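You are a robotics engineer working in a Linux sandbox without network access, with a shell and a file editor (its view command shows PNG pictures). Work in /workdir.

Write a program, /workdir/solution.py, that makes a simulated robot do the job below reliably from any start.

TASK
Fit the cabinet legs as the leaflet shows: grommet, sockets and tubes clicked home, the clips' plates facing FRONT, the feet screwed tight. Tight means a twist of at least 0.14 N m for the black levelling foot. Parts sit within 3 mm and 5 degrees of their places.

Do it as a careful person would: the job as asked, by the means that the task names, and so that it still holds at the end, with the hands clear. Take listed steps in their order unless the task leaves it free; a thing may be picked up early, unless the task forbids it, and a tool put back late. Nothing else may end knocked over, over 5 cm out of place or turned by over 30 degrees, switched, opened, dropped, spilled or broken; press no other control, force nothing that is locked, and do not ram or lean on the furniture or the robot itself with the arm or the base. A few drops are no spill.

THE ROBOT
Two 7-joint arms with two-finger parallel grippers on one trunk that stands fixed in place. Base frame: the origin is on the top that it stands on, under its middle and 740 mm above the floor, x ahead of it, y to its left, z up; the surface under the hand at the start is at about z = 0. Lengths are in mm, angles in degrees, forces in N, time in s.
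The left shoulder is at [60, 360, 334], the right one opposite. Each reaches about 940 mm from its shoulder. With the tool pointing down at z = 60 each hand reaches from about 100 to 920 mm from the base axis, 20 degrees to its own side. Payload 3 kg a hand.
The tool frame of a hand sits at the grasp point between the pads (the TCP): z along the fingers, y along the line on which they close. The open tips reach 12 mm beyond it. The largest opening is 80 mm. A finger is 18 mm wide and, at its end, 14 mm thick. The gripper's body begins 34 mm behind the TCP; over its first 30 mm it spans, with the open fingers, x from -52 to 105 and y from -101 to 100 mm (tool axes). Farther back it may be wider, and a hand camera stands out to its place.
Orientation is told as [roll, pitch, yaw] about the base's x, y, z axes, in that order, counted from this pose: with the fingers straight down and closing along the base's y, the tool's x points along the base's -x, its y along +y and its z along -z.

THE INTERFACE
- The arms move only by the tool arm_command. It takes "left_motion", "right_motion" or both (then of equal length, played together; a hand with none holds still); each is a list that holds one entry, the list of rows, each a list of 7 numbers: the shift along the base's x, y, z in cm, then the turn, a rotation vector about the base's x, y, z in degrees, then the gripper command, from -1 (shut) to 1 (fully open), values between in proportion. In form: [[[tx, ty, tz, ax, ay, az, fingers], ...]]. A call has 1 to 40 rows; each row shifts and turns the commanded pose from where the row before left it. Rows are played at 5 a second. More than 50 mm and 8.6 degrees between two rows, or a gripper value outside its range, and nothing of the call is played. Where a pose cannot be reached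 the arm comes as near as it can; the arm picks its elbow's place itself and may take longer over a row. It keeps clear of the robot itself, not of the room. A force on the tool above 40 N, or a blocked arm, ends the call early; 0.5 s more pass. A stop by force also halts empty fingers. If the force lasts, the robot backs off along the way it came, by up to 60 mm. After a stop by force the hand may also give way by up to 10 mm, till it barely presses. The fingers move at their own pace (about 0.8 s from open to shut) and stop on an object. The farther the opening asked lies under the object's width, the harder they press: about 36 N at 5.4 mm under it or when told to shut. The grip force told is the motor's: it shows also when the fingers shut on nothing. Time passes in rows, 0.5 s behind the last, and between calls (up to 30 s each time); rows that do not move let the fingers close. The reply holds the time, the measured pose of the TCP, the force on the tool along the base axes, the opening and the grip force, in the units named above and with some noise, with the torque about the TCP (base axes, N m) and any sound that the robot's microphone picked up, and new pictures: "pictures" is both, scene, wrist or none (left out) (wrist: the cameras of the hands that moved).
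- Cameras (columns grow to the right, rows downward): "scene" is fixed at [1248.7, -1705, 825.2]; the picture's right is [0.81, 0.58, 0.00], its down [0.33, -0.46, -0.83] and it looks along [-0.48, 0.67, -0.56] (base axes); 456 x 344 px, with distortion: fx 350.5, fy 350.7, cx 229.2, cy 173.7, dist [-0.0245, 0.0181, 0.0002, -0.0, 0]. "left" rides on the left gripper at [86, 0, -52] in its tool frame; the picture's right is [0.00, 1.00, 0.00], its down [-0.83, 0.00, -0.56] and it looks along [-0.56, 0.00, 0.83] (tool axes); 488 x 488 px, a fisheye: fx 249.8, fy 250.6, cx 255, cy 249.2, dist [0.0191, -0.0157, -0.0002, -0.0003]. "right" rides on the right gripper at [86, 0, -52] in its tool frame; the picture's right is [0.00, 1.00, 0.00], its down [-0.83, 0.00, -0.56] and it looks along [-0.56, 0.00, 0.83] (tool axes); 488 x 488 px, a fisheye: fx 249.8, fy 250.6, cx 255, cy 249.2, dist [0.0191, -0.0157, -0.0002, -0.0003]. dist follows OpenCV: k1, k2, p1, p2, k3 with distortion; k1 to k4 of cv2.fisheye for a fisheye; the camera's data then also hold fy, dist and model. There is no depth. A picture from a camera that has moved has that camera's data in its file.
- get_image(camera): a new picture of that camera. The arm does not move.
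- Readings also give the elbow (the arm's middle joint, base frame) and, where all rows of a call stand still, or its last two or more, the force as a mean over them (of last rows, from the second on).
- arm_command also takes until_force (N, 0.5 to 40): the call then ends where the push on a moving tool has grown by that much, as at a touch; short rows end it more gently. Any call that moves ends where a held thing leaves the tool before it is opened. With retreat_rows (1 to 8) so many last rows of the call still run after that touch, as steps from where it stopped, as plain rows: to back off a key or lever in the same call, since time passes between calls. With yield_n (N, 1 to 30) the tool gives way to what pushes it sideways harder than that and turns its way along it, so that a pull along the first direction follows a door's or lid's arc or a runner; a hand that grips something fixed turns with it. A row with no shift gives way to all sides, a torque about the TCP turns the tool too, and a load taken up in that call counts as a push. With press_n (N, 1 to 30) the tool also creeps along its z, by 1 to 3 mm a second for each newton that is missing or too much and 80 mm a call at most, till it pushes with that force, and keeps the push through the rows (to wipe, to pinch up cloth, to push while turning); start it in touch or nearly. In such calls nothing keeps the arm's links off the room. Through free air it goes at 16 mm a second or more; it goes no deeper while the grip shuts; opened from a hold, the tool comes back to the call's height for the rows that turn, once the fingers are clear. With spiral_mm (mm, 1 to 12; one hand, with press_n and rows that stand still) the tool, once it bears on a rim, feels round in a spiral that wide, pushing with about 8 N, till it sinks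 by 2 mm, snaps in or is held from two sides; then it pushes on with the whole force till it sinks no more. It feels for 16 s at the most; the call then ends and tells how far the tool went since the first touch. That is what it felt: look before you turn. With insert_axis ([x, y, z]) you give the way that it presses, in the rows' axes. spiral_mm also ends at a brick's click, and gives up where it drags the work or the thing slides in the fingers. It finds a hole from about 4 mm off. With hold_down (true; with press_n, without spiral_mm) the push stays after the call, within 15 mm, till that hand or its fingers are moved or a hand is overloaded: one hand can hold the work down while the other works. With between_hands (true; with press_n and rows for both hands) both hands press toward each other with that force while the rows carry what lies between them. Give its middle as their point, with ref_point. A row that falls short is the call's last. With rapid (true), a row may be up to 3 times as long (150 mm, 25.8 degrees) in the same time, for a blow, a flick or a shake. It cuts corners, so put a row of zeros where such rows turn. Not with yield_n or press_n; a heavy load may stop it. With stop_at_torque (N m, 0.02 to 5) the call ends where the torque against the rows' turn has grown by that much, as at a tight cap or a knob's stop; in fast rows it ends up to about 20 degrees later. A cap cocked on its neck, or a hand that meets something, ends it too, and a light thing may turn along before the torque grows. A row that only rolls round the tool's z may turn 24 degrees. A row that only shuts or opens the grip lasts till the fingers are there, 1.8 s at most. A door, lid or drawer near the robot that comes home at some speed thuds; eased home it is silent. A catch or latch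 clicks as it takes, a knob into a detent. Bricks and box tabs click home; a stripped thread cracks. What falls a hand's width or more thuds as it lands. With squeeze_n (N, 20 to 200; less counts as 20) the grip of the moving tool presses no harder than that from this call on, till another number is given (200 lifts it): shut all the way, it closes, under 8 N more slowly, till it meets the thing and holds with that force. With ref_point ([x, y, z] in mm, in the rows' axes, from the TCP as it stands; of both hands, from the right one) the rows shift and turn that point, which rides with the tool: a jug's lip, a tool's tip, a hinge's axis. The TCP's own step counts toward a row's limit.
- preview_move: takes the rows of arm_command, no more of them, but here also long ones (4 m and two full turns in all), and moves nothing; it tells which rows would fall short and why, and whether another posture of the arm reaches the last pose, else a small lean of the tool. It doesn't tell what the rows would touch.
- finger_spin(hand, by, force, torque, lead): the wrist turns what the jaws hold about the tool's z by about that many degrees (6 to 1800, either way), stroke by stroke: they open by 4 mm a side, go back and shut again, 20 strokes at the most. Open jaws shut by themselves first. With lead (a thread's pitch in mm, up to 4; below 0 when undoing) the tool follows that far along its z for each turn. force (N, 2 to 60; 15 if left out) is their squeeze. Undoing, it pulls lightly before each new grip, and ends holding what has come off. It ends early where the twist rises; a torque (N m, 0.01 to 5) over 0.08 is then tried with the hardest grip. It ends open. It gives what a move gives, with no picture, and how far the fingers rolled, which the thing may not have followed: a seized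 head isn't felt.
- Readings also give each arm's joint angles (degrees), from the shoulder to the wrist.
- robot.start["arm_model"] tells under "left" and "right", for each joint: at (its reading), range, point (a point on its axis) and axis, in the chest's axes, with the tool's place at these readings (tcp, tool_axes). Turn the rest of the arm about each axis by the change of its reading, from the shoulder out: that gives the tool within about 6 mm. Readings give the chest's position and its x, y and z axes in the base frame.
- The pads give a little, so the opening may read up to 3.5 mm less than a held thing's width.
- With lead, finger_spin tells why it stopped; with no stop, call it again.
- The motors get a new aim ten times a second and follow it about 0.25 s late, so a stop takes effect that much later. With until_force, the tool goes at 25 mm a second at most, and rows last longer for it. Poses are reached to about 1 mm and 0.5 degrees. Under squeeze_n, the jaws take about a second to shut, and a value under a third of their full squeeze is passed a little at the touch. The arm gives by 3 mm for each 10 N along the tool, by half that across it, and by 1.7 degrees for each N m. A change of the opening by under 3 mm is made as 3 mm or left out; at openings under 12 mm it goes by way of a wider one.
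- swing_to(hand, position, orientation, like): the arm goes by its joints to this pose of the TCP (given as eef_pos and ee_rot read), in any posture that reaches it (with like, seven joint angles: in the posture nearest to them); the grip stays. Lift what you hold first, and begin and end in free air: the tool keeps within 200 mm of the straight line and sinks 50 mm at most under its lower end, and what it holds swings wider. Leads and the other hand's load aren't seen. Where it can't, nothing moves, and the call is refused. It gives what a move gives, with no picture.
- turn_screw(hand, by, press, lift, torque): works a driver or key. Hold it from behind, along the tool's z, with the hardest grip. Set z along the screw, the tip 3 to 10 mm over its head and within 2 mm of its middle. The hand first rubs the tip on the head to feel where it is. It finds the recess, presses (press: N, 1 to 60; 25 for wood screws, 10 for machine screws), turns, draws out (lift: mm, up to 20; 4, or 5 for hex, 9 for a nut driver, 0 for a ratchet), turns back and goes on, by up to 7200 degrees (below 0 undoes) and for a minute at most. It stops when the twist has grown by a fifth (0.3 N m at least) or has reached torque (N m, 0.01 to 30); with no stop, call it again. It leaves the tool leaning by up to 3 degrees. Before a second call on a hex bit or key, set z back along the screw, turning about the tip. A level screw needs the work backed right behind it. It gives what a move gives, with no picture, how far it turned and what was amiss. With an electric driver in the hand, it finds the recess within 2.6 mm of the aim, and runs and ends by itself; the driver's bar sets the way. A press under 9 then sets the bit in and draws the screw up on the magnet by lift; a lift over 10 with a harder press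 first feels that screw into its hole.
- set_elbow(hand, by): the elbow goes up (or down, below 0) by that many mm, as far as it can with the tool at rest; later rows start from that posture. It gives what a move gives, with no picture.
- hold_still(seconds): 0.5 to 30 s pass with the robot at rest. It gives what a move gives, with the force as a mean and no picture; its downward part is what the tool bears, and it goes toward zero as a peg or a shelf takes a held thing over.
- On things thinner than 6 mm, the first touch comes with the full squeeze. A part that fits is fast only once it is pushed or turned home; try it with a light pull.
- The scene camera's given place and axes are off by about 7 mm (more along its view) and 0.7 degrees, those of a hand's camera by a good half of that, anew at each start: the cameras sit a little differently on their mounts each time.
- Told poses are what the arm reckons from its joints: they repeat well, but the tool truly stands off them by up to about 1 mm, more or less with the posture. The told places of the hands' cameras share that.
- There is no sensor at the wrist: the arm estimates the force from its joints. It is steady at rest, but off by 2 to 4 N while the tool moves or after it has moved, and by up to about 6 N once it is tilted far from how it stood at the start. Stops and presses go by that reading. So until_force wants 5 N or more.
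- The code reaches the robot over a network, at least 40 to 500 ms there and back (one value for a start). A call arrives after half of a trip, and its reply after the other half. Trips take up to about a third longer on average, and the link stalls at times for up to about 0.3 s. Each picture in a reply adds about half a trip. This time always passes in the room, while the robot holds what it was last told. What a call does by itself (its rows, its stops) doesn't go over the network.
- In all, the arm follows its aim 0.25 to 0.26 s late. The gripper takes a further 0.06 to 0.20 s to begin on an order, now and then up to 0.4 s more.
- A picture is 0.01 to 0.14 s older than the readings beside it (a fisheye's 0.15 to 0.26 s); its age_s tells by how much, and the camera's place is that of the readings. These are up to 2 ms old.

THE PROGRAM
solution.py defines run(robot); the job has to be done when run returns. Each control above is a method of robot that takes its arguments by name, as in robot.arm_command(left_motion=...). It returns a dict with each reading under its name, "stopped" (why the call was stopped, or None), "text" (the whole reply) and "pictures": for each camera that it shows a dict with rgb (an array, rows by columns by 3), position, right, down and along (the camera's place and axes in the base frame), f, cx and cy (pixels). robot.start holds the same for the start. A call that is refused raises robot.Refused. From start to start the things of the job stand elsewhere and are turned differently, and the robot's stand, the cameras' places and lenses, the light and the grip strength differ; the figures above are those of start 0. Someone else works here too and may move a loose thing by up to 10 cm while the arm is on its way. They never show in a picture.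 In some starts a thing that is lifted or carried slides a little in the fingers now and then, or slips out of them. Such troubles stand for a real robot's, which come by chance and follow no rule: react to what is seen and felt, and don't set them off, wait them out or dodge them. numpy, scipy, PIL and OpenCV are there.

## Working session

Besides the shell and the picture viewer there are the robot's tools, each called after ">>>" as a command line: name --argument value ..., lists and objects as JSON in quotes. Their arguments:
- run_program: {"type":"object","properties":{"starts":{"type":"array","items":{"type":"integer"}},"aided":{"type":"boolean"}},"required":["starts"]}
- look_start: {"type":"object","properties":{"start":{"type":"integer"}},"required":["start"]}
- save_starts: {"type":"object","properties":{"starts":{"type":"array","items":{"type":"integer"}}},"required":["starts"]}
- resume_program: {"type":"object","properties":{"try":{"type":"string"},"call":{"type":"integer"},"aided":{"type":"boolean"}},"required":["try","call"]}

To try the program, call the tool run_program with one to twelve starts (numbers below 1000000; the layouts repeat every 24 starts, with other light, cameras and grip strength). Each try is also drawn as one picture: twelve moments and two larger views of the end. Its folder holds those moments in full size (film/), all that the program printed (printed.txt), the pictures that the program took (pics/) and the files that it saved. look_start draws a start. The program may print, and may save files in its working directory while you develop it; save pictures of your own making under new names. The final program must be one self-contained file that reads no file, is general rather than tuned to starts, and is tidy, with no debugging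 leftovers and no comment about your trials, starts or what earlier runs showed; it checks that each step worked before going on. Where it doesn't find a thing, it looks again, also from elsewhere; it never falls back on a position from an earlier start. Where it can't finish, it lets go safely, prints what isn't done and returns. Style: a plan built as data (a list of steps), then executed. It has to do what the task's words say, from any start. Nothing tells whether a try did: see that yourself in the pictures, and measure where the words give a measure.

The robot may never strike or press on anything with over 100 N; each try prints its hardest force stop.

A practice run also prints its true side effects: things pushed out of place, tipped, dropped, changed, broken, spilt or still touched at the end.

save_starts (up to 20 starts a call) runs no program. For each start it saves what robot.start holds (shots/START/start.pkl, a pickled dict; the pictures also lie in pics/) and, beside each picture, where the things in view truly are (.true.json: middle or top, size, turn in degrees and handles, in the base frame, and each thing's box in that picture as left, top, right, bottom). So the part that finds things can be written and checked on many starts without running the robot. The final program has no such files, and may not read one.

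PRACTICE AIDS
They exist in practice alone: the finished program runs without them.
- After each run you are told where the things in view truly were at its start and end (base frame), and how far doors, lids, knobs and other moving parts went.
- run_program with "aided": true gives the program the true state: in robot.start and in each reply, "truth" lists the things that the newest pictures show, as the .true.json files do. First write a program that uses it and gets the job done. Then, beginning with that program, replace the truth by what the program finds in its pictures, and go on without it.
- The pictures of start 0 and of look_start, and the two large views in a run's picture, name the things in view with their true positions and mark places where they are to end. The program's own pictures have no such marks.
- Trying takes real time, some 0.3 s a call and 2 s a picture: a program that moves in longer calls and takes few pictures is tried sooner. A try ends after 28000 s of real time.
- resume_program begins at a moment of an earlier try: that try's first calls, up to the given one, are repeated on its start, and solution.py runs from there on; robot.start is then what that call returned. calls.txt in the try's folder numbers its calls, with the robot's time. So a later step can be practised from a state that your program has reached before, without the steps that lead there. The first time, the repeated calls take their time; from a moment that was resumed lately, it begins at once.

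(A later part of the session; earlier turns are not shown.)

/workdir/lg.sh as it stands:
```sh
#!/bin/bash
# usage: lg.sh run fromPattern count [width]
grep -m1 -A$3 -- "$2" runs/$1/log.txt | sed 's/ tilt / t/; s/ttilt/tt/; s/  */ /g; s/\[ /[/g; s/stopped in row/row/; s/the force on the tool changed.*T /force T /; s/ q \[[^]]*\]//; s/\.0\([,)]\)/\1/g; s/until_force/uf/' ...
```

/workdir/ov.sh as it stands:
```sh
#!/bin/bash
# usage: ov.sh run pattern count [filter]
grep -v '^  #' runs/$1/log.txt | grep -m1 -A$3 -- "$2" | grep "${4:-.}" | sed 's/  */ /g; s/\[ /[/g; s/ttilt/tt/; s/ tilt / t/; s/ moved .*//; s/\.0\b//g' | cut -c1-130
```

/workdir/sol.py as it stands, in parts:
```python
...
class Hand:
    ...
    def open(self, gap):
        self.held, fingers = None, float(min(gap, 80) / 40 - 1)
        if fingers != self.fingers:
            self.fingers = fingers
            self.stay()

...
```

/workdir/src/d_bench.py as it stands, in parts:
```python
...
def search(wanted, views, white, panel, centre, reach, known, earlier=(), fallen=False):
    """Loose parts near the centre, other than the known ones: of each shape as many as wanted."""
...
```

```bash
cd /workdir; cat src/e_arm.py src/f_scene.py
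```

```text
# ---------------------------------------------------------------------------- the arms
# A stance of a hand is (x, y, z, yaw, pitch, roll); its yaw counts on past a half turn.

class Setback(Exception):
    """Something went wrong that another attempt may put right."""


class Lost(Setback):
    """A part is not where it was taken to be."""

    def __init__(self, message, shape, where):
        super().__init__(message)
        self.shape, self.where = shape, where


class OutOfReach(Setback):
    """A hand did not get to where it was sent."""


def stance_at(position, yaw=0.0, pitch=0.0, roll=0.0):
    return np.array([*position, yaw, pitch, roll], float)


def tool_pose(stance):
    return pose(stance[:3], turn(*stance[3:]) @ FINGERS_DOWN)


def stance_of(tool, near_yaw):
    roll, pitch, yaw = Rotation.from_matrix(tool[:3, :3] @ FINGERS_DOWN).as_euler("xyz", degrees=True)
    return stance_at(tool[:3, 3], near_yaw + wrap(yaw - near_yaw), pitch, roll)


def raised(stance, by):
    return stance + stance_at(by * UP)


def levelled(stance):
    return stance_at(stance[:3], stance[3])


def stances_along(corners):
    """Stances close together on the straight ways from corner to corner."""
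    for start, end in zip(corners, corners[1:]):
        way = end - start
        yield from np.linspace(start, end, 2 + int(max(np.linalg.norm(way[:3]) / 20, np.abs(way[3:]).max() / 10)))


BODY_BOXES = [((-52, -101, -64), (105, 101, -34)), ((-60, -105, -130), (115, 105, -64)),
              ((-70, -70, -280), (70, 70, -130))]
BODY_POINTS = np.vstack([box_edges(low, high, 12.0)[0] for low, high in BODY_BOXES[:2]])


class Hand:
    """One arm with its gripper and its camera."""

    UPPER_ARM, FOREARM, WRIST_OFFSET, WRIST_TO_TCP = 326.6, 392.8, 88.0, 207.0

    def __init__(self, robot, side):
        self.robot, self.side, self.outward = robot, side, 1 if side == "left" else -1
        model = robot.start["arm_model"][side]
        self.shoulder = np.add(robot.start["chest position"], model["point"][0])
        self.roll_range = model["range"][6]
        self.mount, self.panel, self.white = np.eye(4), None, None
        self.fingers, self.held, self.held_gap, self.clicked = 1.0, None, 0.0, False
        self.unreached = []
        self.note(robot.start)

    def note(self, reply):
        def reading(name):
            return reply[f"{self.side}_{name}"]

        roll, pitch, yaw = reading("ee_rot")
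        position, self.joints = reading("eef_pos"), reading("joint angles")
        by_joints = bearing(position - self.shoulder) + self.outward * self.joints[6]
        self.stance = stance_at(position, by_joints + wrap(yaw - by_joints), pitch, roll)
        self.gap, self.twist = reading("finger_gap"), reading("moment")[2]
        self.stopped = reply["stopped"]
        self.clicked |= "snap" in reply["text"] or "click" in reply["text"]

    @property
    def tool(self):
        return tool_pose(self.stance)

    def posture(self, stance):
        """Roughly the joint angles for a stance with the elbow up, and how far out the wrist is."""
        def corner(a, b, opposite):
            return np.degrees(np.arccos(np.clip((a * a + b * b - opposite ** 2) / (2 * a * b), -1, 1)))

        tool = tool_pose(stance)
        axis = tool[:3, 2]
        span = hub = tool[:3, 3] - self.WRIST_TO_TCP * axis - self.shoulder
        for _ in range(4):
            length, rise = np.linalg.norm(span), np.degrees(np.arcsin(unit(span)[2]))
            forearm, hinge, _ = turn(bearing(span), corner(length, self.FOREARM, self.UPPER_ARM) + 12.1 - rise).T
            offset = unit(forearm - axis * (forearm @ axis) + np.cross(axis, hinge))
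            span = hub - self.WRIST_OFFSET * offset
        roughly = bearing(span) - stance[3]
        roll = roughly + wrap(bearing(offset @ tool[:3, :2] * (-1, 1)) - roughly)
        return [-self.outward * bearing(span), 75.4 - rise - corner(length, self.UPPER_ARM, self.FOREARM), 0.0,
                206.8 - corner(self.UPPER_ARM, self.FOREARM, length), 0.0,
                bearing((forearm @ axis, forearm @ offset)), -self.outward * roll], length

    def strain(self, stance):
        """How awkward a stance is for the arm: near 0 if easy, infinite if out of its range."""
        joints, length = self.posture(stance)
        roll_room = min(joints[6] - self.roll_range[0], self.roll_range[1] - joints[6])
        across = (-self.outward * apply(tool_pose(stance), [(0, 0, 0), (0, 0, -self.WRIST_TO_TCP)])[:, 1]).max()
        if not 228 < length < 697 or roll_room < 20 or joints[5] < -10 or across > 310:
            return np.inf
        misses = sum(np.abs(stance - other)[[0, 1, 3]].max() < 20 for other in self.unreached)
        return (max(0, length - 650, 270 - length) / 15 + max(0, 100 - roll_room) / 40
                + max(0, 15 - joints[5]) / 8 + max(0, across - 200) / 30 + 10 * misses)

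    def cramped(self, stance):
        """Whether the wrist is nearly straight or near the shoulder, so that the arm would wind about."""
        joints, length = self.posture(stance)
        return joints[5] < 20 or length < 245

    @property
    def twisted(self):
        """Whether the arm has wandered from its posture with the elbow up."""
        wander = max(abs(self.joints[2]), abs(self.joints[4]) - 20)
        return wander > (70 if self.held else 38) and np.abs(self.stance[4:]).max() < 25

    def straighten(self):
        """Takes the posture with the elbow up again. It needs free air all round."""
        joints = [float(angle) for angle in self.posture(self.stance)[0]]
        x, y, z, yaw, pitch, roll = map(float, self.stance)
        try:
            self.note(self.robot.swing_to(hand=self.side, position=[x, y, z],
                                          orientation=[roll, pitch, wrap(yaw)], like=joints))
        except self.robot.Refused:
            self.note(self.robot.set_elbow(hand=self.side, by=100))

    def easy_yaw(self, point):
        """The yaw in the middle of the wrist's range, for a hand over the point."""
        return bearing(point - self.shoulder) + self.outward * np.mean(self.roll_range)

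    def yaws(self, point):
        """Yaws all through the wrist's range, for a hand over the point."""
        return self.easy_yaw(point) + np.arange(-135, 136, 15)

    def nearest_yaw(self, point, yaw, further=0.0):
        """Of the yaws that a hand over the point can take, the nearest to one, or to further on from it."""
        easy = self.easy_yaw(point)
        return easy + np.clip(wrap(yaw - easy) + further, -130, 130)

    def equivalent(self, stance):
        """The same pose of the tool, with its yaw counted within the wrist's range."""
        return stance_of(tool_pose(stance), self.easy_yaw(stance[:3]))

    def play(self, steps, **options):
        """Plays rows given as a shift in mm and a rotation vector."""
        rows = [[*map(float, np.divide(step, (10, 10, 10, 1, 1, 1))), self.fingers] for step in steps]
        try:
            self.note(self.robot.arm_command(**{f"{self.side}_motion": [rows]}, **options))
        except self.robot.Refused as refusal:
            raise Setback(f"the {self.side} arm refused a move: {refusal}") from refusal
        if self.held and self.gap < self.held_gap - 6:
            self.held, shape = None, self.held.shape
            raise Lost(f"a {shape.name} slipped out of the fingers", shape, self.stance[:3])

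    def steps_to(self, stance, fractions):
        poses = [tool_pose(self.stance + (stance - self.stance) * f) for f in (0, *fractions)]
        return [[*(b - a)[:3, 3], *Rotation.from_matrix(b[:3, :3] @ a[:3, :3].T).as_rotvec(degrees=True)]
                for a, b in zip(poses, poses[1:])]

    def reach(self, stance, pace):
        """Goes straight towards a stance, easing in and out; says whether it got there."""
        for _ in range(3):
            way = stance - self.stance
            count = int(np.ceil(max(np.linalg.norm(way[:3]) / pace, np.abs(way[3:]).sum() / 8, 0.1)))
            speeds = np.array([0.4] + [1.0] * count + [0.5, 0.2, 0.0])
            steps = self.steps_to(stance, np.cumsum(speeds) / speeds.sum())
            self.play(steps[:40])
            if self.stopped:
                raise Setback(f"the {self.side} hand was stopped: {self.stopped}")
            miss = np.abs(stance - self.stance)
            if miss[:3].max() < 1.5 and miss[3:].max() < 1.0:
                return True
        return False

    def glide(self, stance, pace=32.0):
        """Goes straight to a stance, or else comes back."""
        origin = self.stance
        if not self.reach(stance, pace):
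            self.unreached.append(stance)
            self.reach(origin, pace)
            raise OutOfReach(f"the {self.side} hand does not get to where it should")

    def feel_down(self, stance, force=6.0):
        """Goes slowly to a stance; says whether a touch stopped it."""
        count = int(np.clip(np.linalg.norm((stance - self.stance)[:3]) / 4 + 1, 2, 39))
        self.play(self.steps_to(stance, [*np.arange(1, count + 1) / count, 1.0]), until_force=force)
        return bool(self.stopped)

    def roll(self, by, **options):
        """Turns about the tool's axis, anticlockwise as seen from above; gives how far it went."""
        count, before = int(abs(by) // 20) + 1, self.stance[3]
        self.play([(0, 0, 0, *(-self.tool[:3, 2] * by / count))] * count, **options)
        if self.stopped:
            raise Setback(f"the {self.side} hand was stopped: {self.stopped}")
        return self.stance[3] - before

    def stay(self, rows=2, **options):
        self.play(np.zeros((rows, 6)), **options)

    def open(self, gap):
        self.held, fingers = None, float(min(gap, 80) / 40 - 1)
        if fingers != self.fingers:
            self.fingers = fingers
            self.stay()

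    def shut(self):
        self.fingers = -1.0
        self.stay(3)
        self.held_gap = self.gap

    def ease(self):
        """Takes the push off after pressing."""
        self.play([(0, 0, 1.5, 0, 0, 0)] * 3, until_force=6)

    def look(self):
        picture = self.robot.get_image(camera=self.side)["pictures"][self.side]
        return View(picture, self.tool, self.gap, self.mount)

    def carried(self, stance=None):
        """The part in the hand, in the base frame."""
        return Thing(self.held.shape, tool_pose(self.stance if stance is None else stance) @ self.held.pose)


def lean_of(hold):
    """By how much a hand has to pitch for the part that it holds to stand upright."""
    return bearing((-hold[2, 2], hold[0, 2]))


def resting_stance(held, spot, yaw, tilt):
    """The stance in which a held part rests on a spot, at this tilt."""
    lean = lean_of(held.pose)
    stance = stance_at((0, 0, 0), yaw, lean - np.sign(lean) * tilt)
    placed = Thing(held.shape, tool_pose(stance) @ held.pose)
    return stance + stance_at(np.subtract(spot, (*placed.middle[:2], placed.skin[:, 2].min())))


def viewpoint(point, distance, yaw, pitch):
    """The stance that has the point well within the camera's view, above the fingers."""
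    rotation = turn(yaw, pitch) @ FINGERS_DOWN
    return stance_at(point - rotation @ (distance * np.array([-0.24, 0, 0.97]) + (86, 0, -52)), yaw, pitch)


# ---------------------------------------------------------------------------- what is where

STOCK = {GROMMET: 1, SOCKET: 4, TUBE: 4, CLIP: 2, FOOT: 4}
WORK_AREA = np.array([480.0, 0.0, PANEL_TOP])
AREAS = {"right": (40, -370, 0), "left": (40, 370, 0), "panel": (20, 0, 0)}


def fixtures():
    """Points on what stays put, in the panel's frame: its edges, its corner blocks, the leaflet."""
    half = np.array([*PANEL_HALF, 0])
    edges = box_edges(-half - (0, 0, 10), half, 6.0)[0]
    blocks = [box_edges(corner - (22, 22, 10), corner + (22, 22, 0), 6.0)[0]
              for corner in (half - (12, 12, 0)) * [(1, 1, 1), (1, -1, 1), (-1, 1, 1), (-1, -1, 1)]]
    leaflet = [(-245 - 0.58 * z, y, z - PANEL_TOP) for y in range(-280, 281, 20) for z in range(0, 281, 20)]
    return np.vstack([edges, *blocks, leaflet])


class Scene:
    """The panel and the parts as last seen, and the hands' ways among them."""

    FIXTURES = fixtures()

    def __init__(self, robot):
        self.hands = [Hand(robot, "right"), Hand(robot, "left")]
        self.panel = pose(WORK_AREA)
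        self.loose, self.fitted = [], {}
        self.busy = None

    @property
    def things(self):
        return self.loose + list(self.fitted.values())

    def missing(self):
        counted = self.things + [hand.held for hand in self.hands if hand.held]
        return {shape: count - sum(thing.shape is shape for thing in counted) for shape, count in STOCK.items()}

    def obstacles(self, but=None):
        return np.vstack([apply(self.panel, self.FIXTURES)] + [t.skin for t in self.things if t is not but])

    def room(self, stance, gap, obstacles, carried=None):
        """The least distance from the hand, and what it carries, to the obstacles."""
        tool = tool_pose(stance)
        near = obstacles[np.linalg.norm(obstacles - apply(tool, (0, 0, -100)), axis=1) < 250]
        local, body = apply(inverse(tool), near), apply(tool, BODY_POINTS)
        depths = [box_depth(local, low, high) for low, high in finger_boxes(gap) + BODY_BOXES]
        depths.append(ground(self.panel, body) - body[:, 2])
        if carried:
            depths.append(carried.depth(near))
        return -np.concatenate(depths).max()

    def column_room(self, stance, gap, obstacles):
        """The least room on the straight way down to a stance."""
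        return min(self.room(raised(stance, by), gap, obstacles) for by in (0, 25, 60, 110))

    def travel(self, hand, goal):
        """Takes a hand up as far as it takes to clear everything, across, and down to the goal."""
        def clear(stance):
            carried = hand.held and hand.carried(stance)
            low = carried.skin[:, 2].min() if carried else stance[2] - 15
            return low > PANEL_TOP + 15 and self.room(stance, hand.gap, obstacles, carried) > 14

        self.take_turn(hand)
        if hand.twisted:
            self.untwist(hand)
        obstacles, ends = self.obstacles(), [hand.stance, goal]
        if abs(goal[3] - hand.stance[3]) > 30 and any(map(hand.cramped, stances_along(ends))):
            ends[1:1] = map(levelled, ends[:])
        for height in range(50, 400, 12):
            corners = [raised(stance, max(0, height - stance[2])) for stance in ends]
            if all(map(clear, stances_along(corners))):
                break
        for corner, pace in zip(corners, (20, 32, 32, 32)):
            if np.abs(corner - hand.stance).max() > 1.5:
                hand.glide(corner, pace)
        if hand.twisted:
            self.untwist(hand)
            hand.glide(raised(corners[-1], max(0, min(40, hand.stance[2] - corners[-1][2]))))
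        if np.abs(goal - hand.stance).max() > 1.5:
            hand.glide(goal, 15)

    def untwist(self, hand):
        """Takes a hand up into free air, and its arm back to the posture with the elbow up."""
        hand.glide(raised(hand.stance, 40), 20)
        hand.glide(raised(levelled(hand.stance), max(0, 220 + 70 * bool(hand.held) - hand.stance[2])))
        hand.straighten()

    def take_turn(self, hand):
        """Gets the other hand out of this one's way."""
        if self.busy is not hand:
            for other in self.hands:
                if other is not hand:
                    self.park(other)
            self.busy = hand

    def park(self, hand):
        self.busy = hand
        rest = stance_at((400, hand.outward * 560, 320), hand.outward * 45)
        if np.abs(rest - hand.stance).max() > 10:
            self.travel(hand, rest)

    def views_from(self, hand, stances):
        """Pictures from those of the stances that the hand can take, each raised till it is clear."""
        views = []
        stances = sorted(stances, key=lambda stance: stance[3])
        if stances and abs(stances[0][3] - hand.stance[3]) > abs(stances[-1][3] - hand.stance[3]):
            stances.reverse()
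        for stance in stances:
            while stance[4] < 0 and hand.cramped(stance):
                stance = stance + stance_at((0, 0, 0), pitch=5)
            while self.room(stance, 80, self.obstacles()) < 20:
                stance = raised(stance, 15)
            if hand.strain(stance) < 10:
                self.travel(hand, stance)
                hand.open(80)
                views.append(hand.look())
        return views

    def views_around(self, hand, point, distance, twist=0):
        yaws = hand.easy_yaw(point) + np.array([-120, -40, 40, 120]) + twist
        return self.views_from(hand, [viewpoint(point, distance, yaw, -10) for yaw in yaws])

    def nearest_hand(self, point):
        return min(self.hands, key=lambda hand: apart(hand.shoulder, point))

    def locate_panel(self, hand):
        """Finds the panel with this hand's camera, and that camera's true seat by the panel's holes."""
        for aside, distance in ((0, 380), (-80, 420), (80, 420), (0, 470)):
            views = self.views_from(hand, [viewpoint(self.panel[:3, 3] + (0, aside, 0), distance, 0, 10)])
            panel = find_panel(views[0]) if views else None
            if panel is None:
                continue
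            side = hand.outward
            views += self.views_from(hand, [
                viewpoint(apply(panel, (0, side * y, 0)), distance, side * yaw, 0)
                for y, distance, yaw in ((120, 170, 20), (110, 150, -30), (150, 140, -80),
                                         (-90, 190, -110), (110, 160, -175))])
            mount, panel, unexplained = calibrate(views, panel)
            if unexplained < 0.7:
                hand.mount, hand.panel, self.panel = mount, panel, panel
                hand.white = panel_colour(views[0], panel)
                return
        raise Setback("the panel is not to be seen")

    def survey(self, centre, reach=220, distance=290, twist=0, fallen=False):
        """Looks at an area from four sides, and takes the loose parts there as they are now."""
        hand = self.nearest_hand(centre)
        views = self.views_around(hand, centre, distance, twist)
        if len(views) > 1:
            earlier = [thing for thing in self.loose if np.abs(thing.middle - centre)[:2].max() < reach - 15]
            self.loose = [thing for thing in self.loose if thing not in earlier]
            self.loose += search(self.missing(), views, hand.white, hand.panel, centre, reach,
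                                 self.things, earlier, fallen)

    def seek(self, shape, near=None):
        """Looks for a missing part: round the given point first, then everywhere, ever more closely."""
        looks = [] if near is None else [((near[0], near[1], PANEL_TOP), 150, 240, 0)]
        looks += [(apply(self.panel, area), 220, 290, 20) for area in AREAS.values()]
        looks += [(apply(self.panel, (x, y, 0)), 140, 220, -20)
                  for y in (400, -400, 130, -130, 600, -600) for x in (-90, 130)]
        for centre, reach, distance, twist in looks:
            if self.missing()[shape] > 0:
                self.survey(np.array(centre), reach, distance, twist, fallen=True)
```

```bash
cd /workdir; ./ov.sh 018_start17 'STEP start_thread foot right front\|STEP start thread.*right front' 200 | head -120; grep -c . runs/018_start17/log.txt; grep STEP runs/018_start17/log.txt | tail -12
```

```text
STEP start_thread foot right front at call 521
GRASP left [669. 329.6 43.9 -107.8 0. 0. ] open 76 release 0 grip 35 merit -6
REFIND foot [669. 329.4 30.2] t0 sup 0.64 ERR [0. 0.4 0.2] tt 0
HOLD foot [500.1 -129.9 78.4] t0.2 sup 1.00 ERR [0.1 0.1 0.4] tt 0 sup 0.61 shift [0.5 -0.2 -0.9]
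GRASP right [500.4 -130. 61.9 117.6 0. 0. ] open 76 release None grip 35 merit 13.3
REFIND foot [499.6 -131.5 48.2] t0 sup 0.71 ERR [-0.4 -1.5 0.2] tt 0
HOLD foot [560. -272. 190.2] t0 sup 1.00 ERR [-1. -2. 1.2] tt 0 sup 0.64 shift [0.2 1. -0.5]
REFIND tube [560.6 -272.7 75. ] t0.3 sup 0.79 ERR [-1.4 -1.7 -0. ] tt 0
STEP run_down foot right front at call 560
SIGHT foot [559.4 -272.1 122.2] t0.2 sup 0.73 ERR [-1.6 -1.1 1.2] tt 0
STEP tighten foot right front at call 587
SIGHT clip [560.6 -274.2 63.9] t0.9 sup 0.62 yaw 7.4 ERR [-0.3 -2.4 0.9] tt 1 tyaw 8
PLATE 7.5 turned 1080.8 clip [560.6 -274.2 63.9] t0.9 sup 1.00 yaw 7.4 ERR [-0.3 -2.4 0.9] tt 1 tyaw 8
PLATE 6.7 turned 1082.3 clip [560.6 -274.2 63.9] t0.9 sup 1.00 yaw 6.6 ERR [-0.3 -2.5 1. ] tt 0 tyaw 7
PLATE 4.4 turned 1084.5 clip [560.5 -274.2 64. ] t0.9 sup 1.00 yaw 4.3 ERR [-0.4 -2.7 1.1] tt 0 tyaw 5
SIGHT clip [560. -273.9 63.6] t0.8 sup 0.60 yaw 4.4 ERR [-0.9 -2.5 0.7] tt 0 tyaw 5
PLATE 4.5 turned 1084.5 clip [560. -273.9 63.6] t0.8 sup 1.00 yaw 4.4 ERR [-0.9 -2.5 0.7] tt 0 tyaw 5
SIGHT clip [559.9 -274.2 64.1] t1.1 sup 0.58 yaw 3.8 ERR [-1. -2.7 1.2] tt 0 tyaw 4
PLATE 3.9 turned 1084.5 clip [559.9 -274.2 64.1] t1.1 sup 1.00 yaw 3.8 ERR [-1. -2.7 1.2] tt 0 tyaw 4
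SIGHT clip [559.9 -274.1 64.3] t1 sup 0.61 yaw 0.8 ERR [-1. -2. 1.4] tt 0 tyaw 1
PLATE 0.9 turned 1084.5 clip [559.9 -274.1 64.3] t1 sup 1.00 yaw 0.8 ERR [-1. -2. 1.4] tt 0 tyaw 1
SIGHT clip [560. -274.1 64.7] t1.2 sup 0.55 yaw -2.8 ERR [-0.9 -2.4 1.8] tt 0 tyaw -2
PLATE -2.7 turned 1084.5 clip [560. -274.1 64.7] t1.2 sup 1.00 yaw -2.8 ERR [-0.9 -2.4 1.8] tt 0 tyaw -2
SIGHT clip [559.8 -273.8 64.1] t1.2 sup 0.63 yaw 0 ERR [-1.1 -1.8 1.2] tt 0 tyaw 0
PLATE 0.1 turned 1084.5 clip [559.8 -273.8 64.1] t1.2 sup 1.00 yaw 0 ERR [-1.1 -1.8 1.2] tt 0 tyaw 0
SIGHT foot [560.5 -273.8 121.3] t0 sup 0.77 ERR [-0.5 -1.8 1.3] tt 0
STEP start_thread foot left front at call 614
GRASP right [493.4 260.2 37.7 133.8 -10. 0. ] open 76 release 0 grip 36 merit -20.8
REFIND foot [485. 269. 29.7] t59.9 sup 0.69 ERR [1. -0. 0.7] tt 60
REFIND foot [485. 269. 29.7] t59.9 sup 0.69 ERR [1. -0. 0.7] tt 60
INSPECT foot [485. 269. 29.7] t59.9 sup 0.76 ERR [1. -0. 0.7] tt 60 heading -46
GRASP left [493.4 260.3 37.7 -45.8 25. -0. ] open 76 release 0 grip 36 merit -20.8
REFIND foot [484.8 269. 29.7] t59.9 sup 0.57 ERR [0.8 0. 0.7] tt 60
HOLD foot [539.8 -88.1 77.6] t0.2 sup 1.00 ERR [0.8 0.9 0.6] tt 0 sup 0.45 shift [-0.5 -1.1 0.4]
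GRASP left [541.4 -90. 61.8 -148.1 0. 0. ] open 76 release None grip 35 merit 16
REFIND foot [541.1 -90.8 48.2] t0 sup 0.69 ERR [0.1 0.2 0.2] tt 0
HOLD foot [562.5 91.8 190.8] t0.1 sup 1.00 ERR [0.5 0.8 0.8] tt 0 sup 0.59 shift [0.7 -0.7 -0.6]
REFIND tube [562.6 89.2 75. ] t0.2 sup 0.74 ERR [0.6 0.2 -0. ] tt 0
STEP run_down foot left front at call 661
SIGHT foot [563.3 89.5 122. ] t0.2 sup 0.70 ERR [0.3 0.5 1. ] tt 0
STEP tighten foot left front at call 689
SIGHT clip [564.1 88.9 63.8] t0.6 sup 0.63 yaw 3.3 ERR [1.1 0.2 0.9] tt 0 tyaw 3
PLATE 3.1 turned 1080.7 clip [564.1 88.9 63.8] t0.6 sup 1.00 yaw 3.3 ERR [1.1 0.2 0.9] tt 0 tyaw 3
PLATE 2.2 turned 1082.2 clip [563.9 88.9 64. ] t0.6 sup 1.00 yaw 2.4 ERR [1. 1.2 1.1] tt 0 tyaw 2
PLATE 0.3 turned 1084.2 clip [564.2 88.9 63.9] t0.6 sup 1.00 yaw 0.4 ERR [1.3 1. 1. ] tt 0 tyaw 0
SIGHT clip [563.7 89. 64. ] t0.8 sup 0.63 yaw 0.1 ERR [0.8 1. 1.1] tt 0 tyaw 0
PLATE -0 turned 1084.2 clip [563.7 89. 64. ] t0.8 sup 1.00 yaw 0.1 ERR [0.8 1. 1.1] tt 0 tyaw 0
SIGHT foot [563.3 89.5 121.4] t0.3 sup 0.75 ERR [1.3 0.5 1.4] tt 0
STEP clear_hands at call 705
FINAL [('cl', 569, 88, 63, 90, 0), ('cl', 567, -271, 63, 84, 0), ('so', 398, -271, 36, 27, 0), ('tu', 398, 89, 75, 53, 0), ('fo', 
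END 706 calls 106 pics 2949 s real 63 cpu
905
STEP run_down foot right rear at call 384
STEP tighten foot right rear at call 412
STEP start_thread foot left rear at call 441
STEP run_down foot left rear at call 456
STEP tighten foot left rear at call 484
STEP start_thread foot right front at call 521
STEP run_down foot right front at call 560
STEP tighten foot right front at call 587
STEP start_thread foot left front at call 614
STEP run_down foot left front at call 661
STEP tighten foot left front at call 689
STEP clear_hands at call 705
```

```bash
cd /workdir; cat harness.py | head -150; ./lg.sh 018_start17 'STEP tighten foot right front' 60 230
```

```text
import pickle, time, os, traceback, json
import numpy as np
np.set_printoptions(precision=1,suppress=True,linewidth=250)
def short(t): return t['name'].split()[-1]
class Proxy:
    def __init__(s,robot):
        s._r=robot; s.t0=time.time(); s.start=robot.start; s.Refused=robot.Refused; s.calls=0; s.n=0; s.last=robot.start; s.f=open('log.txt','w'); s.truth=None; s.G=None
        for t in [robot.start]: s.see(t)
    def log(s,*a): print(*a,file=s.f,flush=True)
    def see(s,r):
        if r.get('truth'): s.truth=r['truth']
    def near(s,p,rad=30,name=None):
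        return [t for t in (s.truth or []) if 'centre' in t and np.hypot(t['centre'][0]-p[0],t['centre'][1]-p[1])<rad and (name is None or short(t)==name) and short(t) in('tube','foot','socket','clip','grommet')]
    def get_image(s,camera):
        im=s._r.get_image(camera=camera); s.calls+=1; s.see(im)
        c=dict(im['pictures'][camera]); c['truth']=im.get('truth'); c['reading']={k:v for k,v in s.last.items() if k not in('pictures','truth','arm_model')}
        j=s.G.get('_job')
        if j:
            h=[h for h in j.hands if h.side==camera][0]; c['mount']=h.mount; c['panel']=h.panel; c['white']=h.white
            c['held']=h.held and (h.held.shape.name,h.held.pose); c['things']=[(t.shape.name,t.pose) for t in j.things]
        pickle.dump(c,open(f'p{s.n:02d}.pkl','wb')); s.log(f'  #{s.calls} pic {s.n}'); s.n+=1
        return im
    def __getattr__(s,name):
        fn=getattr(s._r,name)
        def call(**kw):
            try: r=fn(**kw)
            except s.Refused as e: s.log('REFUSED',name,str(e)[:400]); raise
            s.calls+=1; s.see(r)
            if 'left_eef_pos' not in r: return r
            s.last=r
            h=kw.get('hand') or ('left' if 'left_motion' in kw else 'right')
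            o={k:v for k,v in kw.items() if 'motion' not in k and k not in('hand','position','orientation','like')}
            extra=[l[:150] for l in r['text'].split('\n') if not l.startswith(('left_','right_','chest','time','truth','stop')) and 'allow a turn' not in l]
            T=[(short(t)[:2],*[round(x,1) for x in t['centre']],t['yaw'],t['tilt']) for t in s.near(r[h+'_eef_pos'],25)]
            n=len(kw[h+'_motion'][0]) if h+'_motion' in kw else name
            s.log(f"  #{s.calls} t{r['time']:.0f}/{time.time()-s.t0:.0f} {h[0]} {n}{o or ''}",np.array(r[h+'_eef_pos']),np.array(r[h+'_ee_rot']),'F',np.array(r[h+'_contact_force']),'Mz',r[h+'_moment'][2],'gap',r[h+'_finger_gap'],'q',[round(a) for a in r[h+'_joint angles']],('STOP '+r['stopped'][:170]) if r['stopped'] else '',extra or '','T',T or '')
            return r
        return call
def state_of(j):
    return dict(loose=[(t.shape.name,t.pose) for t in j.loose],fitted={(k[0].name,k[1]):t.pose for k,t in j.fitted.items()},panel=j.panel,busy=j.busy and j.busy.side,
        hands={h.side:(h.mount,h.panel,h.white,h.fingers) for h in j.hands},screws=(j.thread_start,j.turned,j.press),arm_model=j.hands[0].robot.start['arm_model'])
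def restore(j,S,G):
    SH={n.lower():G[n] for n in ('GROMMET','SOCKET','TUBE','CLIP','FOOT')}; T=G['Thing']
    j.loose=[T(SH[n],p) for n,p in S['loose']]; j.fitted={(SH[n],pl):T(SH[n],p) for (n,pl),p in S['fitted'].items()}; j.panel=S['panel']
    if 'screws' in S: j.thread_start,j.turned,j.press=S['screws']
    for h in j.hands:
        h.mount,h.panel,h.white,h.fingers=S['hands'][h.side]
        if h.side==S['busy']: j.busy=h
def wrap(G):
    orig=G['run']; Job=G['Job']
    def run(robot):
        P=Proxy(robot); P.G=G; G['_P']=P
        def fmt(t):
            if t is None: return 'None'
            s=f"{t.shape.name} {t.middle} tilt {G['tilt_of'](t.pose):.1f} sup {t.support:.2f}"
            mid=t.middle+(t.pose[:3,0]*6.1 if t.shape.name=='clip' else 0)
            if t.shape.name=='clip': s+=f" yaw {G['bearing'](t.pose[:3,0]):.1f}"
            T=P.near(mid,40,t.shape.name)
            if T:
                u=min(T,key=lambda u:np.linalg.norm(mid-u['centre'])); s+=f" ERR {mid-u['centre']} ttilt {u['tilt']}"+(f" tyaw {u['yaw']-90}" if t.shape.name=='clip' else '')
            return s
        def patch(cls,name,after=None,before=None):
            if not hasattr(cls,name): return
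            f=getattr(cls,name); f=getattr(f,'_orig',f)
            def g(self,*a,**k):
                if before: before(self,*a)
                r=f(self,*a,**k)
                if after: after(self,r,*a)
                return r
            g._orig=f; g.__name__=f.__name__; setattr(cls,name,g)
        patch(Job,'__init__',lambda j,r,*a:G.__setitem__('_job',j))
        patch(Job,'refind',lambda j,r,t,*a:P.log('REFIND',fmt(r),'moved',r.middle-t.middle))
        patch(Job,'measure_hold',lambda j,r,h,v:P.log('HOLD',fmt(h.carried()),'sup',round(h.held.support,2),'shift',h.held.middle-P.before),lambda j,h,v:setattr(P,'before',h.held.middle))
        patch(Job,'survey',lambda j,r,c,*a:[P.log('SURVEY',c)]+[P.log('   found',fmt(t)) for t in j.loose if G['apart'](t.middle,c)<280])
        patch(Job,'inspect',lambda j,r,t:P.log('INSPECT',fmt(t),'heading',round(G['bearing'](t.pose[:3,2]))))
        patch(Job,'best_grasp',lambda j,g,*a:P.log('GRASP',g.hand.side,g.stance,'open',g.opening,'release',g.release,'grip',round(G['inverse'](g.held.pose)[2,3]),'merit',round(g.merit,1)))
        patch(Job,'locate_panel',lambda j,r,h:P.log('PANEL',h.side,h.panel[:3,3],round(G['bearing'](h.panel[:3,0]),2),'mount',h.mount[:3,3]))
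        patch(Job,'sight_in_place',lambda j,r,t,*a:P.log('SIGHT',fmt(r),'moved',r.middle-t.middle))
        patch(Job,'plate_facing',lambda j,r,h,p,*a:P.log('PLATE',round(r,1),'turned',round(j.turned.get(p,0),1),fmt(j.fitted[G['CLIP'],p])))
        patch(Job,'tighten_by_feel',lambda j,r,h,p:P.log('FEEL done turned',round(j.turned[p]),'press',j.press))
        oe=G['open_end_evidence']
        def oe2(t,v,o):
            r=oe(t,v,o); P.log('   evid',round(r,2),len(v),fmt(t)); return r
        G['open_end_evidence']=oe2
        def step(f):
            def g(job,*a):
                P.log('STEP',f.__name__,*[getattr(x,'name',x) for x in a],'at call',P.calls)
                pickle.dump(dict(step=[f.__name__]+[getattr(x,'name',x) for x in a],**state_of(job)),open(f'state{P.calls}.pkl','wb'))
                try: return f(job,*a)
                except G['Setback'] as e: P.log('SETBACK',e); raise
            g.__name__=f.__name__; g.__doc__=f.__doc__; return g
        plan=list(G['PLAN']); todo=plan
        if 'arm_model' not in robot.start or robot.start['time']>1:
            R=json.load(open('/workdir/resume.json')); S=pickle.load(open(f"/workdir/runs/{R['run']}/state{R['call']}.pkl",'rb')); P.calls=R['call']
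            P.start=dict(pickle.load(open('/workdir/shots/0/start.pkl','rb')),**robot.start)
            if S.get('arm_model'): P.start['arm_model']=S['arm_model']
            names=[[s[0].__name__]+[getattr(x,'name',x) for x in s[1:]] for s in plan]
            todo=plan[names.index(S['step']):][:R.get('steps',99)]
            patch(Job,'__init__',lambda j,r,*a:(G.__setitem__('_job',j),restore(j,S,G)))
        if os.path.exists('/workdir/exp.py'):
            G['_todo']=todo; exec(open('/workdir/exp.py').read(),G); todo=G['_todo']
        G['PLAN'][:]=[(step(s[0]),*s[1:]) for s in todo]
        t=time.time()
        try: orig(P)
        except Exception: P.log('CRASH',traceback.format_exc()); print(traceback.format_exc()[-700:])
        finally: G['PLAN'][:]=plan
        P.log('FINAL',[(short(t)[:2],*[round(x,1) for x in t['centre']],t['yaw'],t['tilt']) for t in (P.truth or []) if 'yaw' in t and 'tilt' in t])
        P.log('END',P.calls,'calls',P.n,'pics',round(time.time()-t),'s real',round(time.process_time()),'cpu')
    return run
STEP tighten foot right front at call 587
 #588 t1151/2509 r 5 [561. -273.3 155.7] [-0.2 0. -40.3] F [-0.4 1.4 0.2] Mz 0.14 gap 65.7 T [('cl', 567, -271, 63, 98, 0), ('so', 561, -271, 36, 124, 0), ('tu', 561, -271, 75, 95, 0), ('fo', 561, -271, 121, 10, 0)]
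 #589 t1154/2512 r 12 [561.1 -271.9 155.8] [-0.1 -0.1 -174.7] F [0.6 2.2 0.9] Mz -0.02 gap 65.7 T [('cl', 567, -271, 63, 98, 0), ('so', 561, -271, 36, 124, 0), ('tu', 561, -271, 75, 95, 0), ('fo', 561, -271, 121, 10, 0)]
 #590 t1156/2514 r 6 [560.9 -272.9 133.2] [-0.1 -0.1 -175.1] F [-0.1 -0.2 1.4] Mz 0.18 gap 65.7 T [('cl', 567, -271, 63, 98, 0), ('so', 561, -271, 36, 124, 0), ('tu', 561, -271, 75, 95, 0), ('fo', 561, -271, 121, 10, 0)]
 #591 t1157/2521 r 3 [561. -272.6 133.4] [0. -0.1 -175.1] F [-0.2 0.6 1.8] Mz 0.15 gap 53.7 T [('cl', 567, -271, 63, 98, 0), ('so', 561, -271, 36, 124, 0), ('tu', 561, -272, 75, 95, 0), ('fo', 561, -272, 121, 10, 0)]
 #592 t1158/2531 r 4{'press_n': 30.0} [562.5 -272.5 133.4] [0. 0. -175.1] F [-8.8 2. 30.5] Mz 0.15 gap 53.7 T [('cl', 567, -271, 63, 98, 0), ('so', 562, -271, 36, 124, 0), ('tu', 562, -272, 75, 95, 1), ('fo', 562, -272, 121, 10, 1
 #593 t1160/2542 r 4{'press_n': 30.0} [562.4 -272.5 132.8] [0.5 0.1 114.4] F [-10. -0.4 28.2] Mz 0.37 gap 53.7 T [('cl', 567, -271, 63, 98, 1), ('so', 562, -271, 36, 123, 1), ('tu', 562, -272, 75, 95, 1), ('fo', 562, -272, 120, -6
 #594 pic 83
SIGHT clip [560.6 -274.2 63.9] t0.9 sup 0.62 yaw 7.4 ERR [-0.3 -2.4 0.9] tt 1 tyaw 8.0 moved [0.1 -1.6 -0.3]
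PLATE 7.5 turned 1080.8 clip [560.6 -274.2 63.9] t0.9 sup 1.00 yaw 7.4 ERR [-0.3 -2.4 0.9] tt 1 tyaw 8.0
 #595 t1161/2553 r 1{'press_n': 30.0} [562.2 -272.2 132.7] [0.4 0.3 112.9] F [-10.5 0. 31. ] Mz 0.51 gap 53.7 T [('cl', 567, -271, 63, 97, 0), ('so', 562, -271, 36, 122, 0), ('tu', 562, -272, 75, 94, 0), ('fo', 562, -272, 120, -62
 #596 pic 84
PLATE 6.7 turned 1082.3 clip [560.6 -274.2 63.9] t0.9 sup 1.00 yaw 6.6 ERR [-0.3 -2.5 1. ] tt 0 tyaw 7.0
 #597 t1162/2560 r 1{'press_n': 30.0} [562.2 -272.3 132.7] [0.3 0.3 110.7] F [-8.6 2. 29.7] Mz 0.55 gap 53.7 T [('cl', 567, -271, 63, 95, 0), ('so', 562, -271, 36, 120, 0), ('tu', 562, -272, 75, 92, 0), ('fo', 562, -272, 120, -64,
 #598 pic 85
PLATE 4.4 turned 1084.5 clip [560.5 -274.2 64. ] t0.9 sup 1.00 yaw 4.3 ERR [-0.4 -2.7 1.1] tt 0 tyaw 5.0
 #599 t1163/2568 r 3{'uf': 6} [561.7 -272.6 132.4] [0.1 0.3 110.5] F [1.5 2.4 1.2] Mz 0.15 gap 53.7 STOP row 2 (right hand): force T [('cl', 567, -271, 63, 95, 0), ('so', 562, -271, 36, 120, 0), ('tu', 562, -272, 75, 91, 0), ('fo'
 #600 pic 86
SIGHT clip [560. -273.9 63.6] t0.8 sup 0.60 yaw 4.4 ERR [-0.9 -2.5 0.7] tt 0 tyaw 5.0 moved [-0.5 0.2 -0.4]
PLATE 4.5 turned 1084.5 clip [560. -273.9 63.6] t0.8 sup 1.00 yaw 4.4 ERR [-0.9 -2.5 0.7] tt 0 tyaw 5.0
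 #601 t1165/2576 r 2 [561. -273.1 132.4] [0.3 -0.2 110. ] F [0.7 -0.2 0.2] Mz 0.16 gap 65.7 T [('cl', 567, -271, 63, 94, 0), ('so', 562, -271, 36, 120, 0), ('tu', 562, -272, 75, 91, 0), ('fo', 561, -272, 120, -65, 0)]
 #602 t1166/2577 r 1 [561. -273.1 132.4] [0.3 -0.2 110.5] F [1.2 1.1 1.2] Mz 0.13 gap 65.7 T [('cl', 567, -271, 63, 94, 0), ('so', 562, -271, 36, 120, 0), ('tu', 562, -272, 75, 91, 0), ('fo', 561, -272, 120, -65, 0)]
 #603 t1168/2579 r 5 [561.3 -272.3 133. ] [-0.3 0.2 110.5] F [0.2 -0.4 0.1] Mz 0.1 gap 65.7 T [('cl', 567, -271, 63, 94, 0), ('so', 562, -271, 36, 120, 0), ('tu', 562, -272, 75, 91, 0), ('fo', 561, -272, 120, -65, 0)]
 #604 t1169/2585 r 3 [561.4 -272.3 133. ] [-0.2 0.2 110.5] F [0.4 -0.4 0.2] Mz 0.12 gap 53.7 T [('cl', 567, -271, 63, 94, 0), ('so', 562, -271, 36, 120, 0), ('tu', 561, -272, 75, 91, 0), ('fo', 561, -272, 120, -65, 0)]
 #605 pic 87
SIGHT clip [559.9 -274.2 64.1] t1.1 sup 0.58 yaw 3.8 ERR [-1. -2.7 1.2] tt 0 tyaw 4.0 moved [-0.1 -0.2 0.5]
PLATE 3.9 turned 1084.5 clip [559.9 -274.2 64.1] t1.1 sup 1.00 yaw 3.8 ERR [-1. -2.7 1.2] tt 0 tyaw 4.0
 #606 t1170/2592 r 1 [561.4 -272.2 133. ] [-0.2 0.2 107. ] F [0.5 1.4 0.3] Mz 0.2 gap 53.7 T [('cl', 567, -272, 63, 91, 0), ('so', 562, -271, 36, 116, 0), ('tu', 561, -272, 75, 88, 0), ('fo', 561, -272, 120, -68, 0)]
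 #607 pic 88
SIGHT clip [559.9 -274.1 64.3] t1.0 sup 0.61 yaw 0.8 ERR [-1. -2. 1.4] tt 0 tyaw 1.0 moved [-0. 0.1 0.1]
PLATE 0.9 turned 1084.5 clip [559.9 -274.1 64.3] t1.0 sup 1.00 yaw 0.8 ERR [-1. -2. 1.4] tt 0 tyaw 1.0
 #608 t1171/2599 r 1 [561.4 -272.2 133. ] [-0.2 0.2 105.9] F [0.8 0.1 0.4] Mz 0.14 gap 53.7 T [('cl', 567, -272, 63, 88, 0), ('so', 562, -271, 36, 115, 0), ('tu', 561, -272, 75, 87, 0), ('fo', 561, -272, 120, -69, 0)]
 #609 pic 89
SIGHT clip [560. -274.1 64.7] t1.2 sup 0.55 yaw -2.8 ERR [-0.9 -2.4 1.8] tt 0 tyaw -2.0 moved [0.2 -0. 0.4]
PLATE -2.7 turned 1084.5 clip [560. -274.1 64.7] t1.2 sup 1.00 yaw -2.8 ERR [-0.9 -2.4 1.8] tt 0 tyaw -2.0
 #610 t1172/2605 r 1 [561.4 -272.2 133. ] [-0.1 0.2 108.3] F [1.3 0.8 2.2] Mz -0.02 gap 53.7 T [('cl', 567, -272, 63, 90, 0), ('so', 562, -271, 36, 117, 0), ('tu', 561, -272, 75, 89, 0), ('fo', 561, -272, 120, -67, 0)]
 #611 pic 90
SIGHT clip [559.8 -273.8 64.1] t1.2 sup 0.63 yaw 0.0 ERR [-1.1 -1.8 1.2] tt 0 tyaw 0.0 moved [-0.2 0.3 -0.6]
PLATE 0.1 turned 1084.5 clip [559.8 -273.8 64.1] t1.2 sup 1.00 yaw 0.0 ERR [-1.1 -1.8 1.2] tt 0 tyaw 0.0
 #612 t1174/2611 r 2 [561.4 -272.2 132.9] [-0.1 0.2 108.3] F [1.2 0.6 2.1] Mz 0.11 gap 67.8 T [('cl', 567, -271, 63, 84, 0), ('so', 562, -271, 36, 117, 0), ('tu', 561, -272, 75, 89, 0), ('fo', 561, -272, 120, -67, 0)]
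 #613 t1176/2613 r 9 [561.1 -272.4 181.3] [-0.1 0.2 108.3] F [1.2 1.7 0.3] Mz -0.12 gap 67.8 T [('cl', 567, -271, 63, 84, 0), ('so', 562, -271, 36, 117, 0), ('tu', 561, -272, 75, 89, 0), ('fo', 561, -272, 120, -67, 0)]
 #614 pic 91
SIGHT foot [560.5 -273.8 121.3] t0.0 sup 0.77 ERR [-0.5 -1.8 1.3] tt 0 moved [-0.4 -2.3 1.3]
STEP start_thread foot left front at call 614
GRASP right [493.4 260.2 37.7 133.8 -10. 0. ] open 76 release 0 grip 36 merit -20.8
 #615 t1182/2619 r 24 [400.6 -559.6 320.2] [0. -0.1 -44.8] F [1. 2.6 -0.3] Mz 0.05 gap 67.8 T 
 #616 t1186/2622 l 15 [492.8 275.1 142.9] [0.1 -9.7 43.5] F [1.5 -2.3 3.5] Mz -0.13 gap 73.2 T [('fo', 484, 269, 29, 179, 60)]
 #617 t1187/2623 l 2 [492.7 275.1 142.7] [0.1 -10. 43.6] F [2.6 -2.4 3.1] Mz -0.1 gap 80.1 T [('fo', 484, 269, 29, 179, 60)]
 #618 pic 92
 #619 t1189/2625 l 6 [492.3 274.8 142.5] [-0.2 -0.1 43.9] F [1.3 -1.8 2.6] Mz -0.19 gap 80.1 T [('fo', 484, 269, 29, 179, 60)]
 #620 t1192/2628 l 16 [485.9 268.6 110. ] [0.2 0.2 -46.6] F [0.1 -2.7 3. ] Mz -0.1 gap 80.1 T [('fo', 484, 269, 29, 179, 60)]
 #621 t1194/2630 l 6 [485.6 268.5 150. ] [0.2 0.2 -46.5] F [2.2 -2.1 0.6] Mz -0.08 gap 80.1 T [('fo', 484, 269, 29, 179, 60)]
 #622 t1196/2631 l 7 [485.6 267.7 220.4] [-0.2 0.1 -46.5] F [-0.1 -1.8 1. ] Mz -0.25 gap 80.1 T [('fo', 484, 269, 29, 179, 60)]
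 #623 t1198/2633 l swing_to [485.8 267.9 220.2] [-0.1 0.1 -46.5] F [-1. -1.4 3.1] Mz -0.16 gap 80.1 T [('fo', 484, 269, 29, 179, 60)]
 #624 t1200/2635 l 7 [485.2 268. 150. ] [-0.1 0. -46.5] F [-1.9 -1.3 3.4] Mz -0.06 gap 80.1 T [('fo', 484, 269, 29, 179, 60)]
 #625 t1202/2636 l 7 [485.4 268.3 109.7] [-0.1 0. -46. ] F [2.2 -0.7 3.1] Mz -0.11 gap 80.1 T [('fo', 484, 269, 29, 179, 60)]
 #626 pic 93
 #627 t1207/2641 l 18 [478. 262.1 142.9] [-0.1 -20. -136. ] F [-0.9 -1.5 3. ] Mz -0.14 gap 80.1 T [('fo', 484, 269, 29, 179, 60)]
 #628 pic 94
 #629 t1210/2644 l 11 [474.9 251.3 109.8] [0.2 -20.1 173. ] F [0.5 -1.7 3.1] Mz -0.31 gap 80.1 T [('fo', 484, 269, 29, 179, 60)]
 #630 pic 95
```

```bash
cd /workdir; cat > t_clip.py <<'E'
import re,glob,sys,ast
for f in sorted(sum([glob.glob(f'runs/{r}_start*/log.txt') for r in sys.argv[1:]],[])):
    seq={}; step=''
    for l in open(f):
        if l.startswith('STEP'): step=l.split()[1]
        m=re.search(r" T (\[.*\])$",l) or re.search(r"^FINAL (\[.*\])$",l)
        if not m: continue
        T=ast.literal_eval(m.group(1))
        for c in T:
            if c[0]=='cl' and abs(c[3]-63)<2:
                tu=[t for t in T if t[0]=='tu' and abs(t[2]-c[2])<5 and abs(t[1]-c[1])<10]
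                k=round(c[2]/50); s=seq.setdefault(k,[])
                rel=(c[4]-tu[0][4]) if tu else None
                e=('FINAL' if l.startswith('FINAL') else step,c[4],rel)
                if not s or s[-1]!=e: s.append(e)
    print(f.split('/')[1])
    for k,s in seq.items():
        out=[];last=None;r0=s[0][2]
        for st,y,rel in s:
            out.append((f'|{st[:4]} ' if st!=last else '')+f'{y}'+(f'({rel-r0:+d})' if rel is not None and r0 is not None and abs(rel-r0)>1 else '')); last=st
        print('  ',' '.join(out))
E
python3 t_clip.py 017 018
```

```text
017_start10
   |slip 90.0 |face 90.0 93.0 |star 93.0 |run_ 93.0 92.0 92.0 |tigh 92.0 91.0 91.0 90.0 90.0 89.0 88.0 87.0 |clea 87.0
   |slip 160.0
   |slip 94.0 |face 94.0 93.0 |star 93.0 92.0 |run_ 92.0 92.0 91.0 |tigh 91.0 91.0 90.0 90.0 89.0 89.0 87.0 86.0 90.0
017_start13
017_start21
017_start23
017_start3Traceback (most recent call last):
  File "/workdir/t_clip.py", line 20, in <module>
    out.append((f'|{st[:4]} ' if st!=last else '')+f'{y}'+(f'({rel-r0:+d})' if rel is not None and r0 is not None and abs(rel-r0)>1 else '')); last=st
                                                              ^^^^^^^^^^^
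ValueError: Unknown format code 'd' for object of type 'float'
```

```bash
cd /workdir; sed -i "s/{rel-r0:+d}/{rel-r0:+.0f}/; s/f'{y}'/f'{y:.0f}'/" t_clip.py; python3 t_clip.py 017 018
```

```text
017_start10
   |slip 90 |face 90 93 |star 93 |run_ 93 92 92 |tigh 92 91 91 90 90 89 88 87 |clea 87
   |slip 160
   |slip 94 |face 94 93 |star 93 92 |run_ 92 92 91 |tigh 91 91 90 90 89 89 87 86 90
017_start13
017_start21
017_start23
017_start3
   |slip 92 |face 92 |star 92 93 |run_ 93 93(+2) |tigh 93(+2) 92 92(+2) 91 91(+2) 89(+2) 88(+2) |clea 88(+2)
   |slip 91
   |slip 93 |face 93 |star 93 |run_ 93 92 |tigh 92 92 91 91 90 90 89 87 87
017_start5
   |slip 96 |face 96 93 |star 93 |run_ 93 92 92 |tigh 92 91 90 88 |clea 88
   |slip 101
   |slip 92 |face 92 |star 92 |run_ 92 91 91 90 |tigh 90 90 89 84(-5) 83(-6) 89(-6) 90(-6)
018_start11
   |slip 93 |face 93 |star 93 |run_ 93 93 |tigh 93 92 91 89 88 |clea 88 |FINA 88
   |slip 91 |face 91 93 |star 93 |run_ 93 92 92 |tigh 92 90 88 |FINA 88
018_start13
   |slip 92 |face 92 92 93 |star 93 |run_ 93 93 92 |tigh 92 90 90 |clea 90 |FINA 90
   |slip 89
   |slip 93 |face 93 |star 93 |run_ 93 92 93 93 |tigh 93 92 91 90 |FINA 90
018_start17
   |slip 93 |face 93 |star 91(-2) |run_ 91(-2) 90(-3) 94(+2) |tigh 94(+2) 93 92 90 90(+2) |FINA 90(+2)
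   |slip 90
   |slip 93 |face 93 |star 99(+6) |run_ 99(+6) 99(+7) 98(+6) |tigh 98(+6) 97(+6) 95(+6) 95(+7) 94(+6) 91(+6) 88(+4) 90(+4) 84(-2) |FINA 84(-2)
018_start20
   |slip 34
   |slip 92 |face 92 93 |star 93 92 |run_ 92 93 92 |tigh 92 91 89 88 |clea 88 |FINA 88
   |slip -19
   |slip 94 |face 94 |star 94 |run_ 94 93 92 |tigh 92 92 91 89 88 |star 88 |FINA 88
018_start21
018_start23
   |slip 94 |face 94 |star 94 93 |run_ 93 |tigh 93 92 91 89 89 88 |clea 88 |FINA 88
   |slip 96 |face 96 94 |star 94 |run_ 94 93 |tigh 93 92 92 90 89 |FINA 89
018_start7
   |slip 93 |face 93 |star 93 |run_ 93 92 93 92 |tigh 92 91 90 88 87 |clea 87 |FINA 87
   |slip 90
   |slip 91 |face 91 92 |star 93 |run_ 93 92 |tigh 92 91 90 88 |FINA 88
018_start9
   |slip 93 |face 93 |star 93 |run_ 93 92 90(-3) 89(-3) |tigh 89(-3) 88(-3) 86(-3) 86(-2) 85(-3) 90(-2) |clea 90(-2) |FINA 90(-2)
   |slip 94 |face 94 95 94 93 |star 93 |run_ 93 93 |tigh 93 92 93 92 92 90 89 |FINA 89
```

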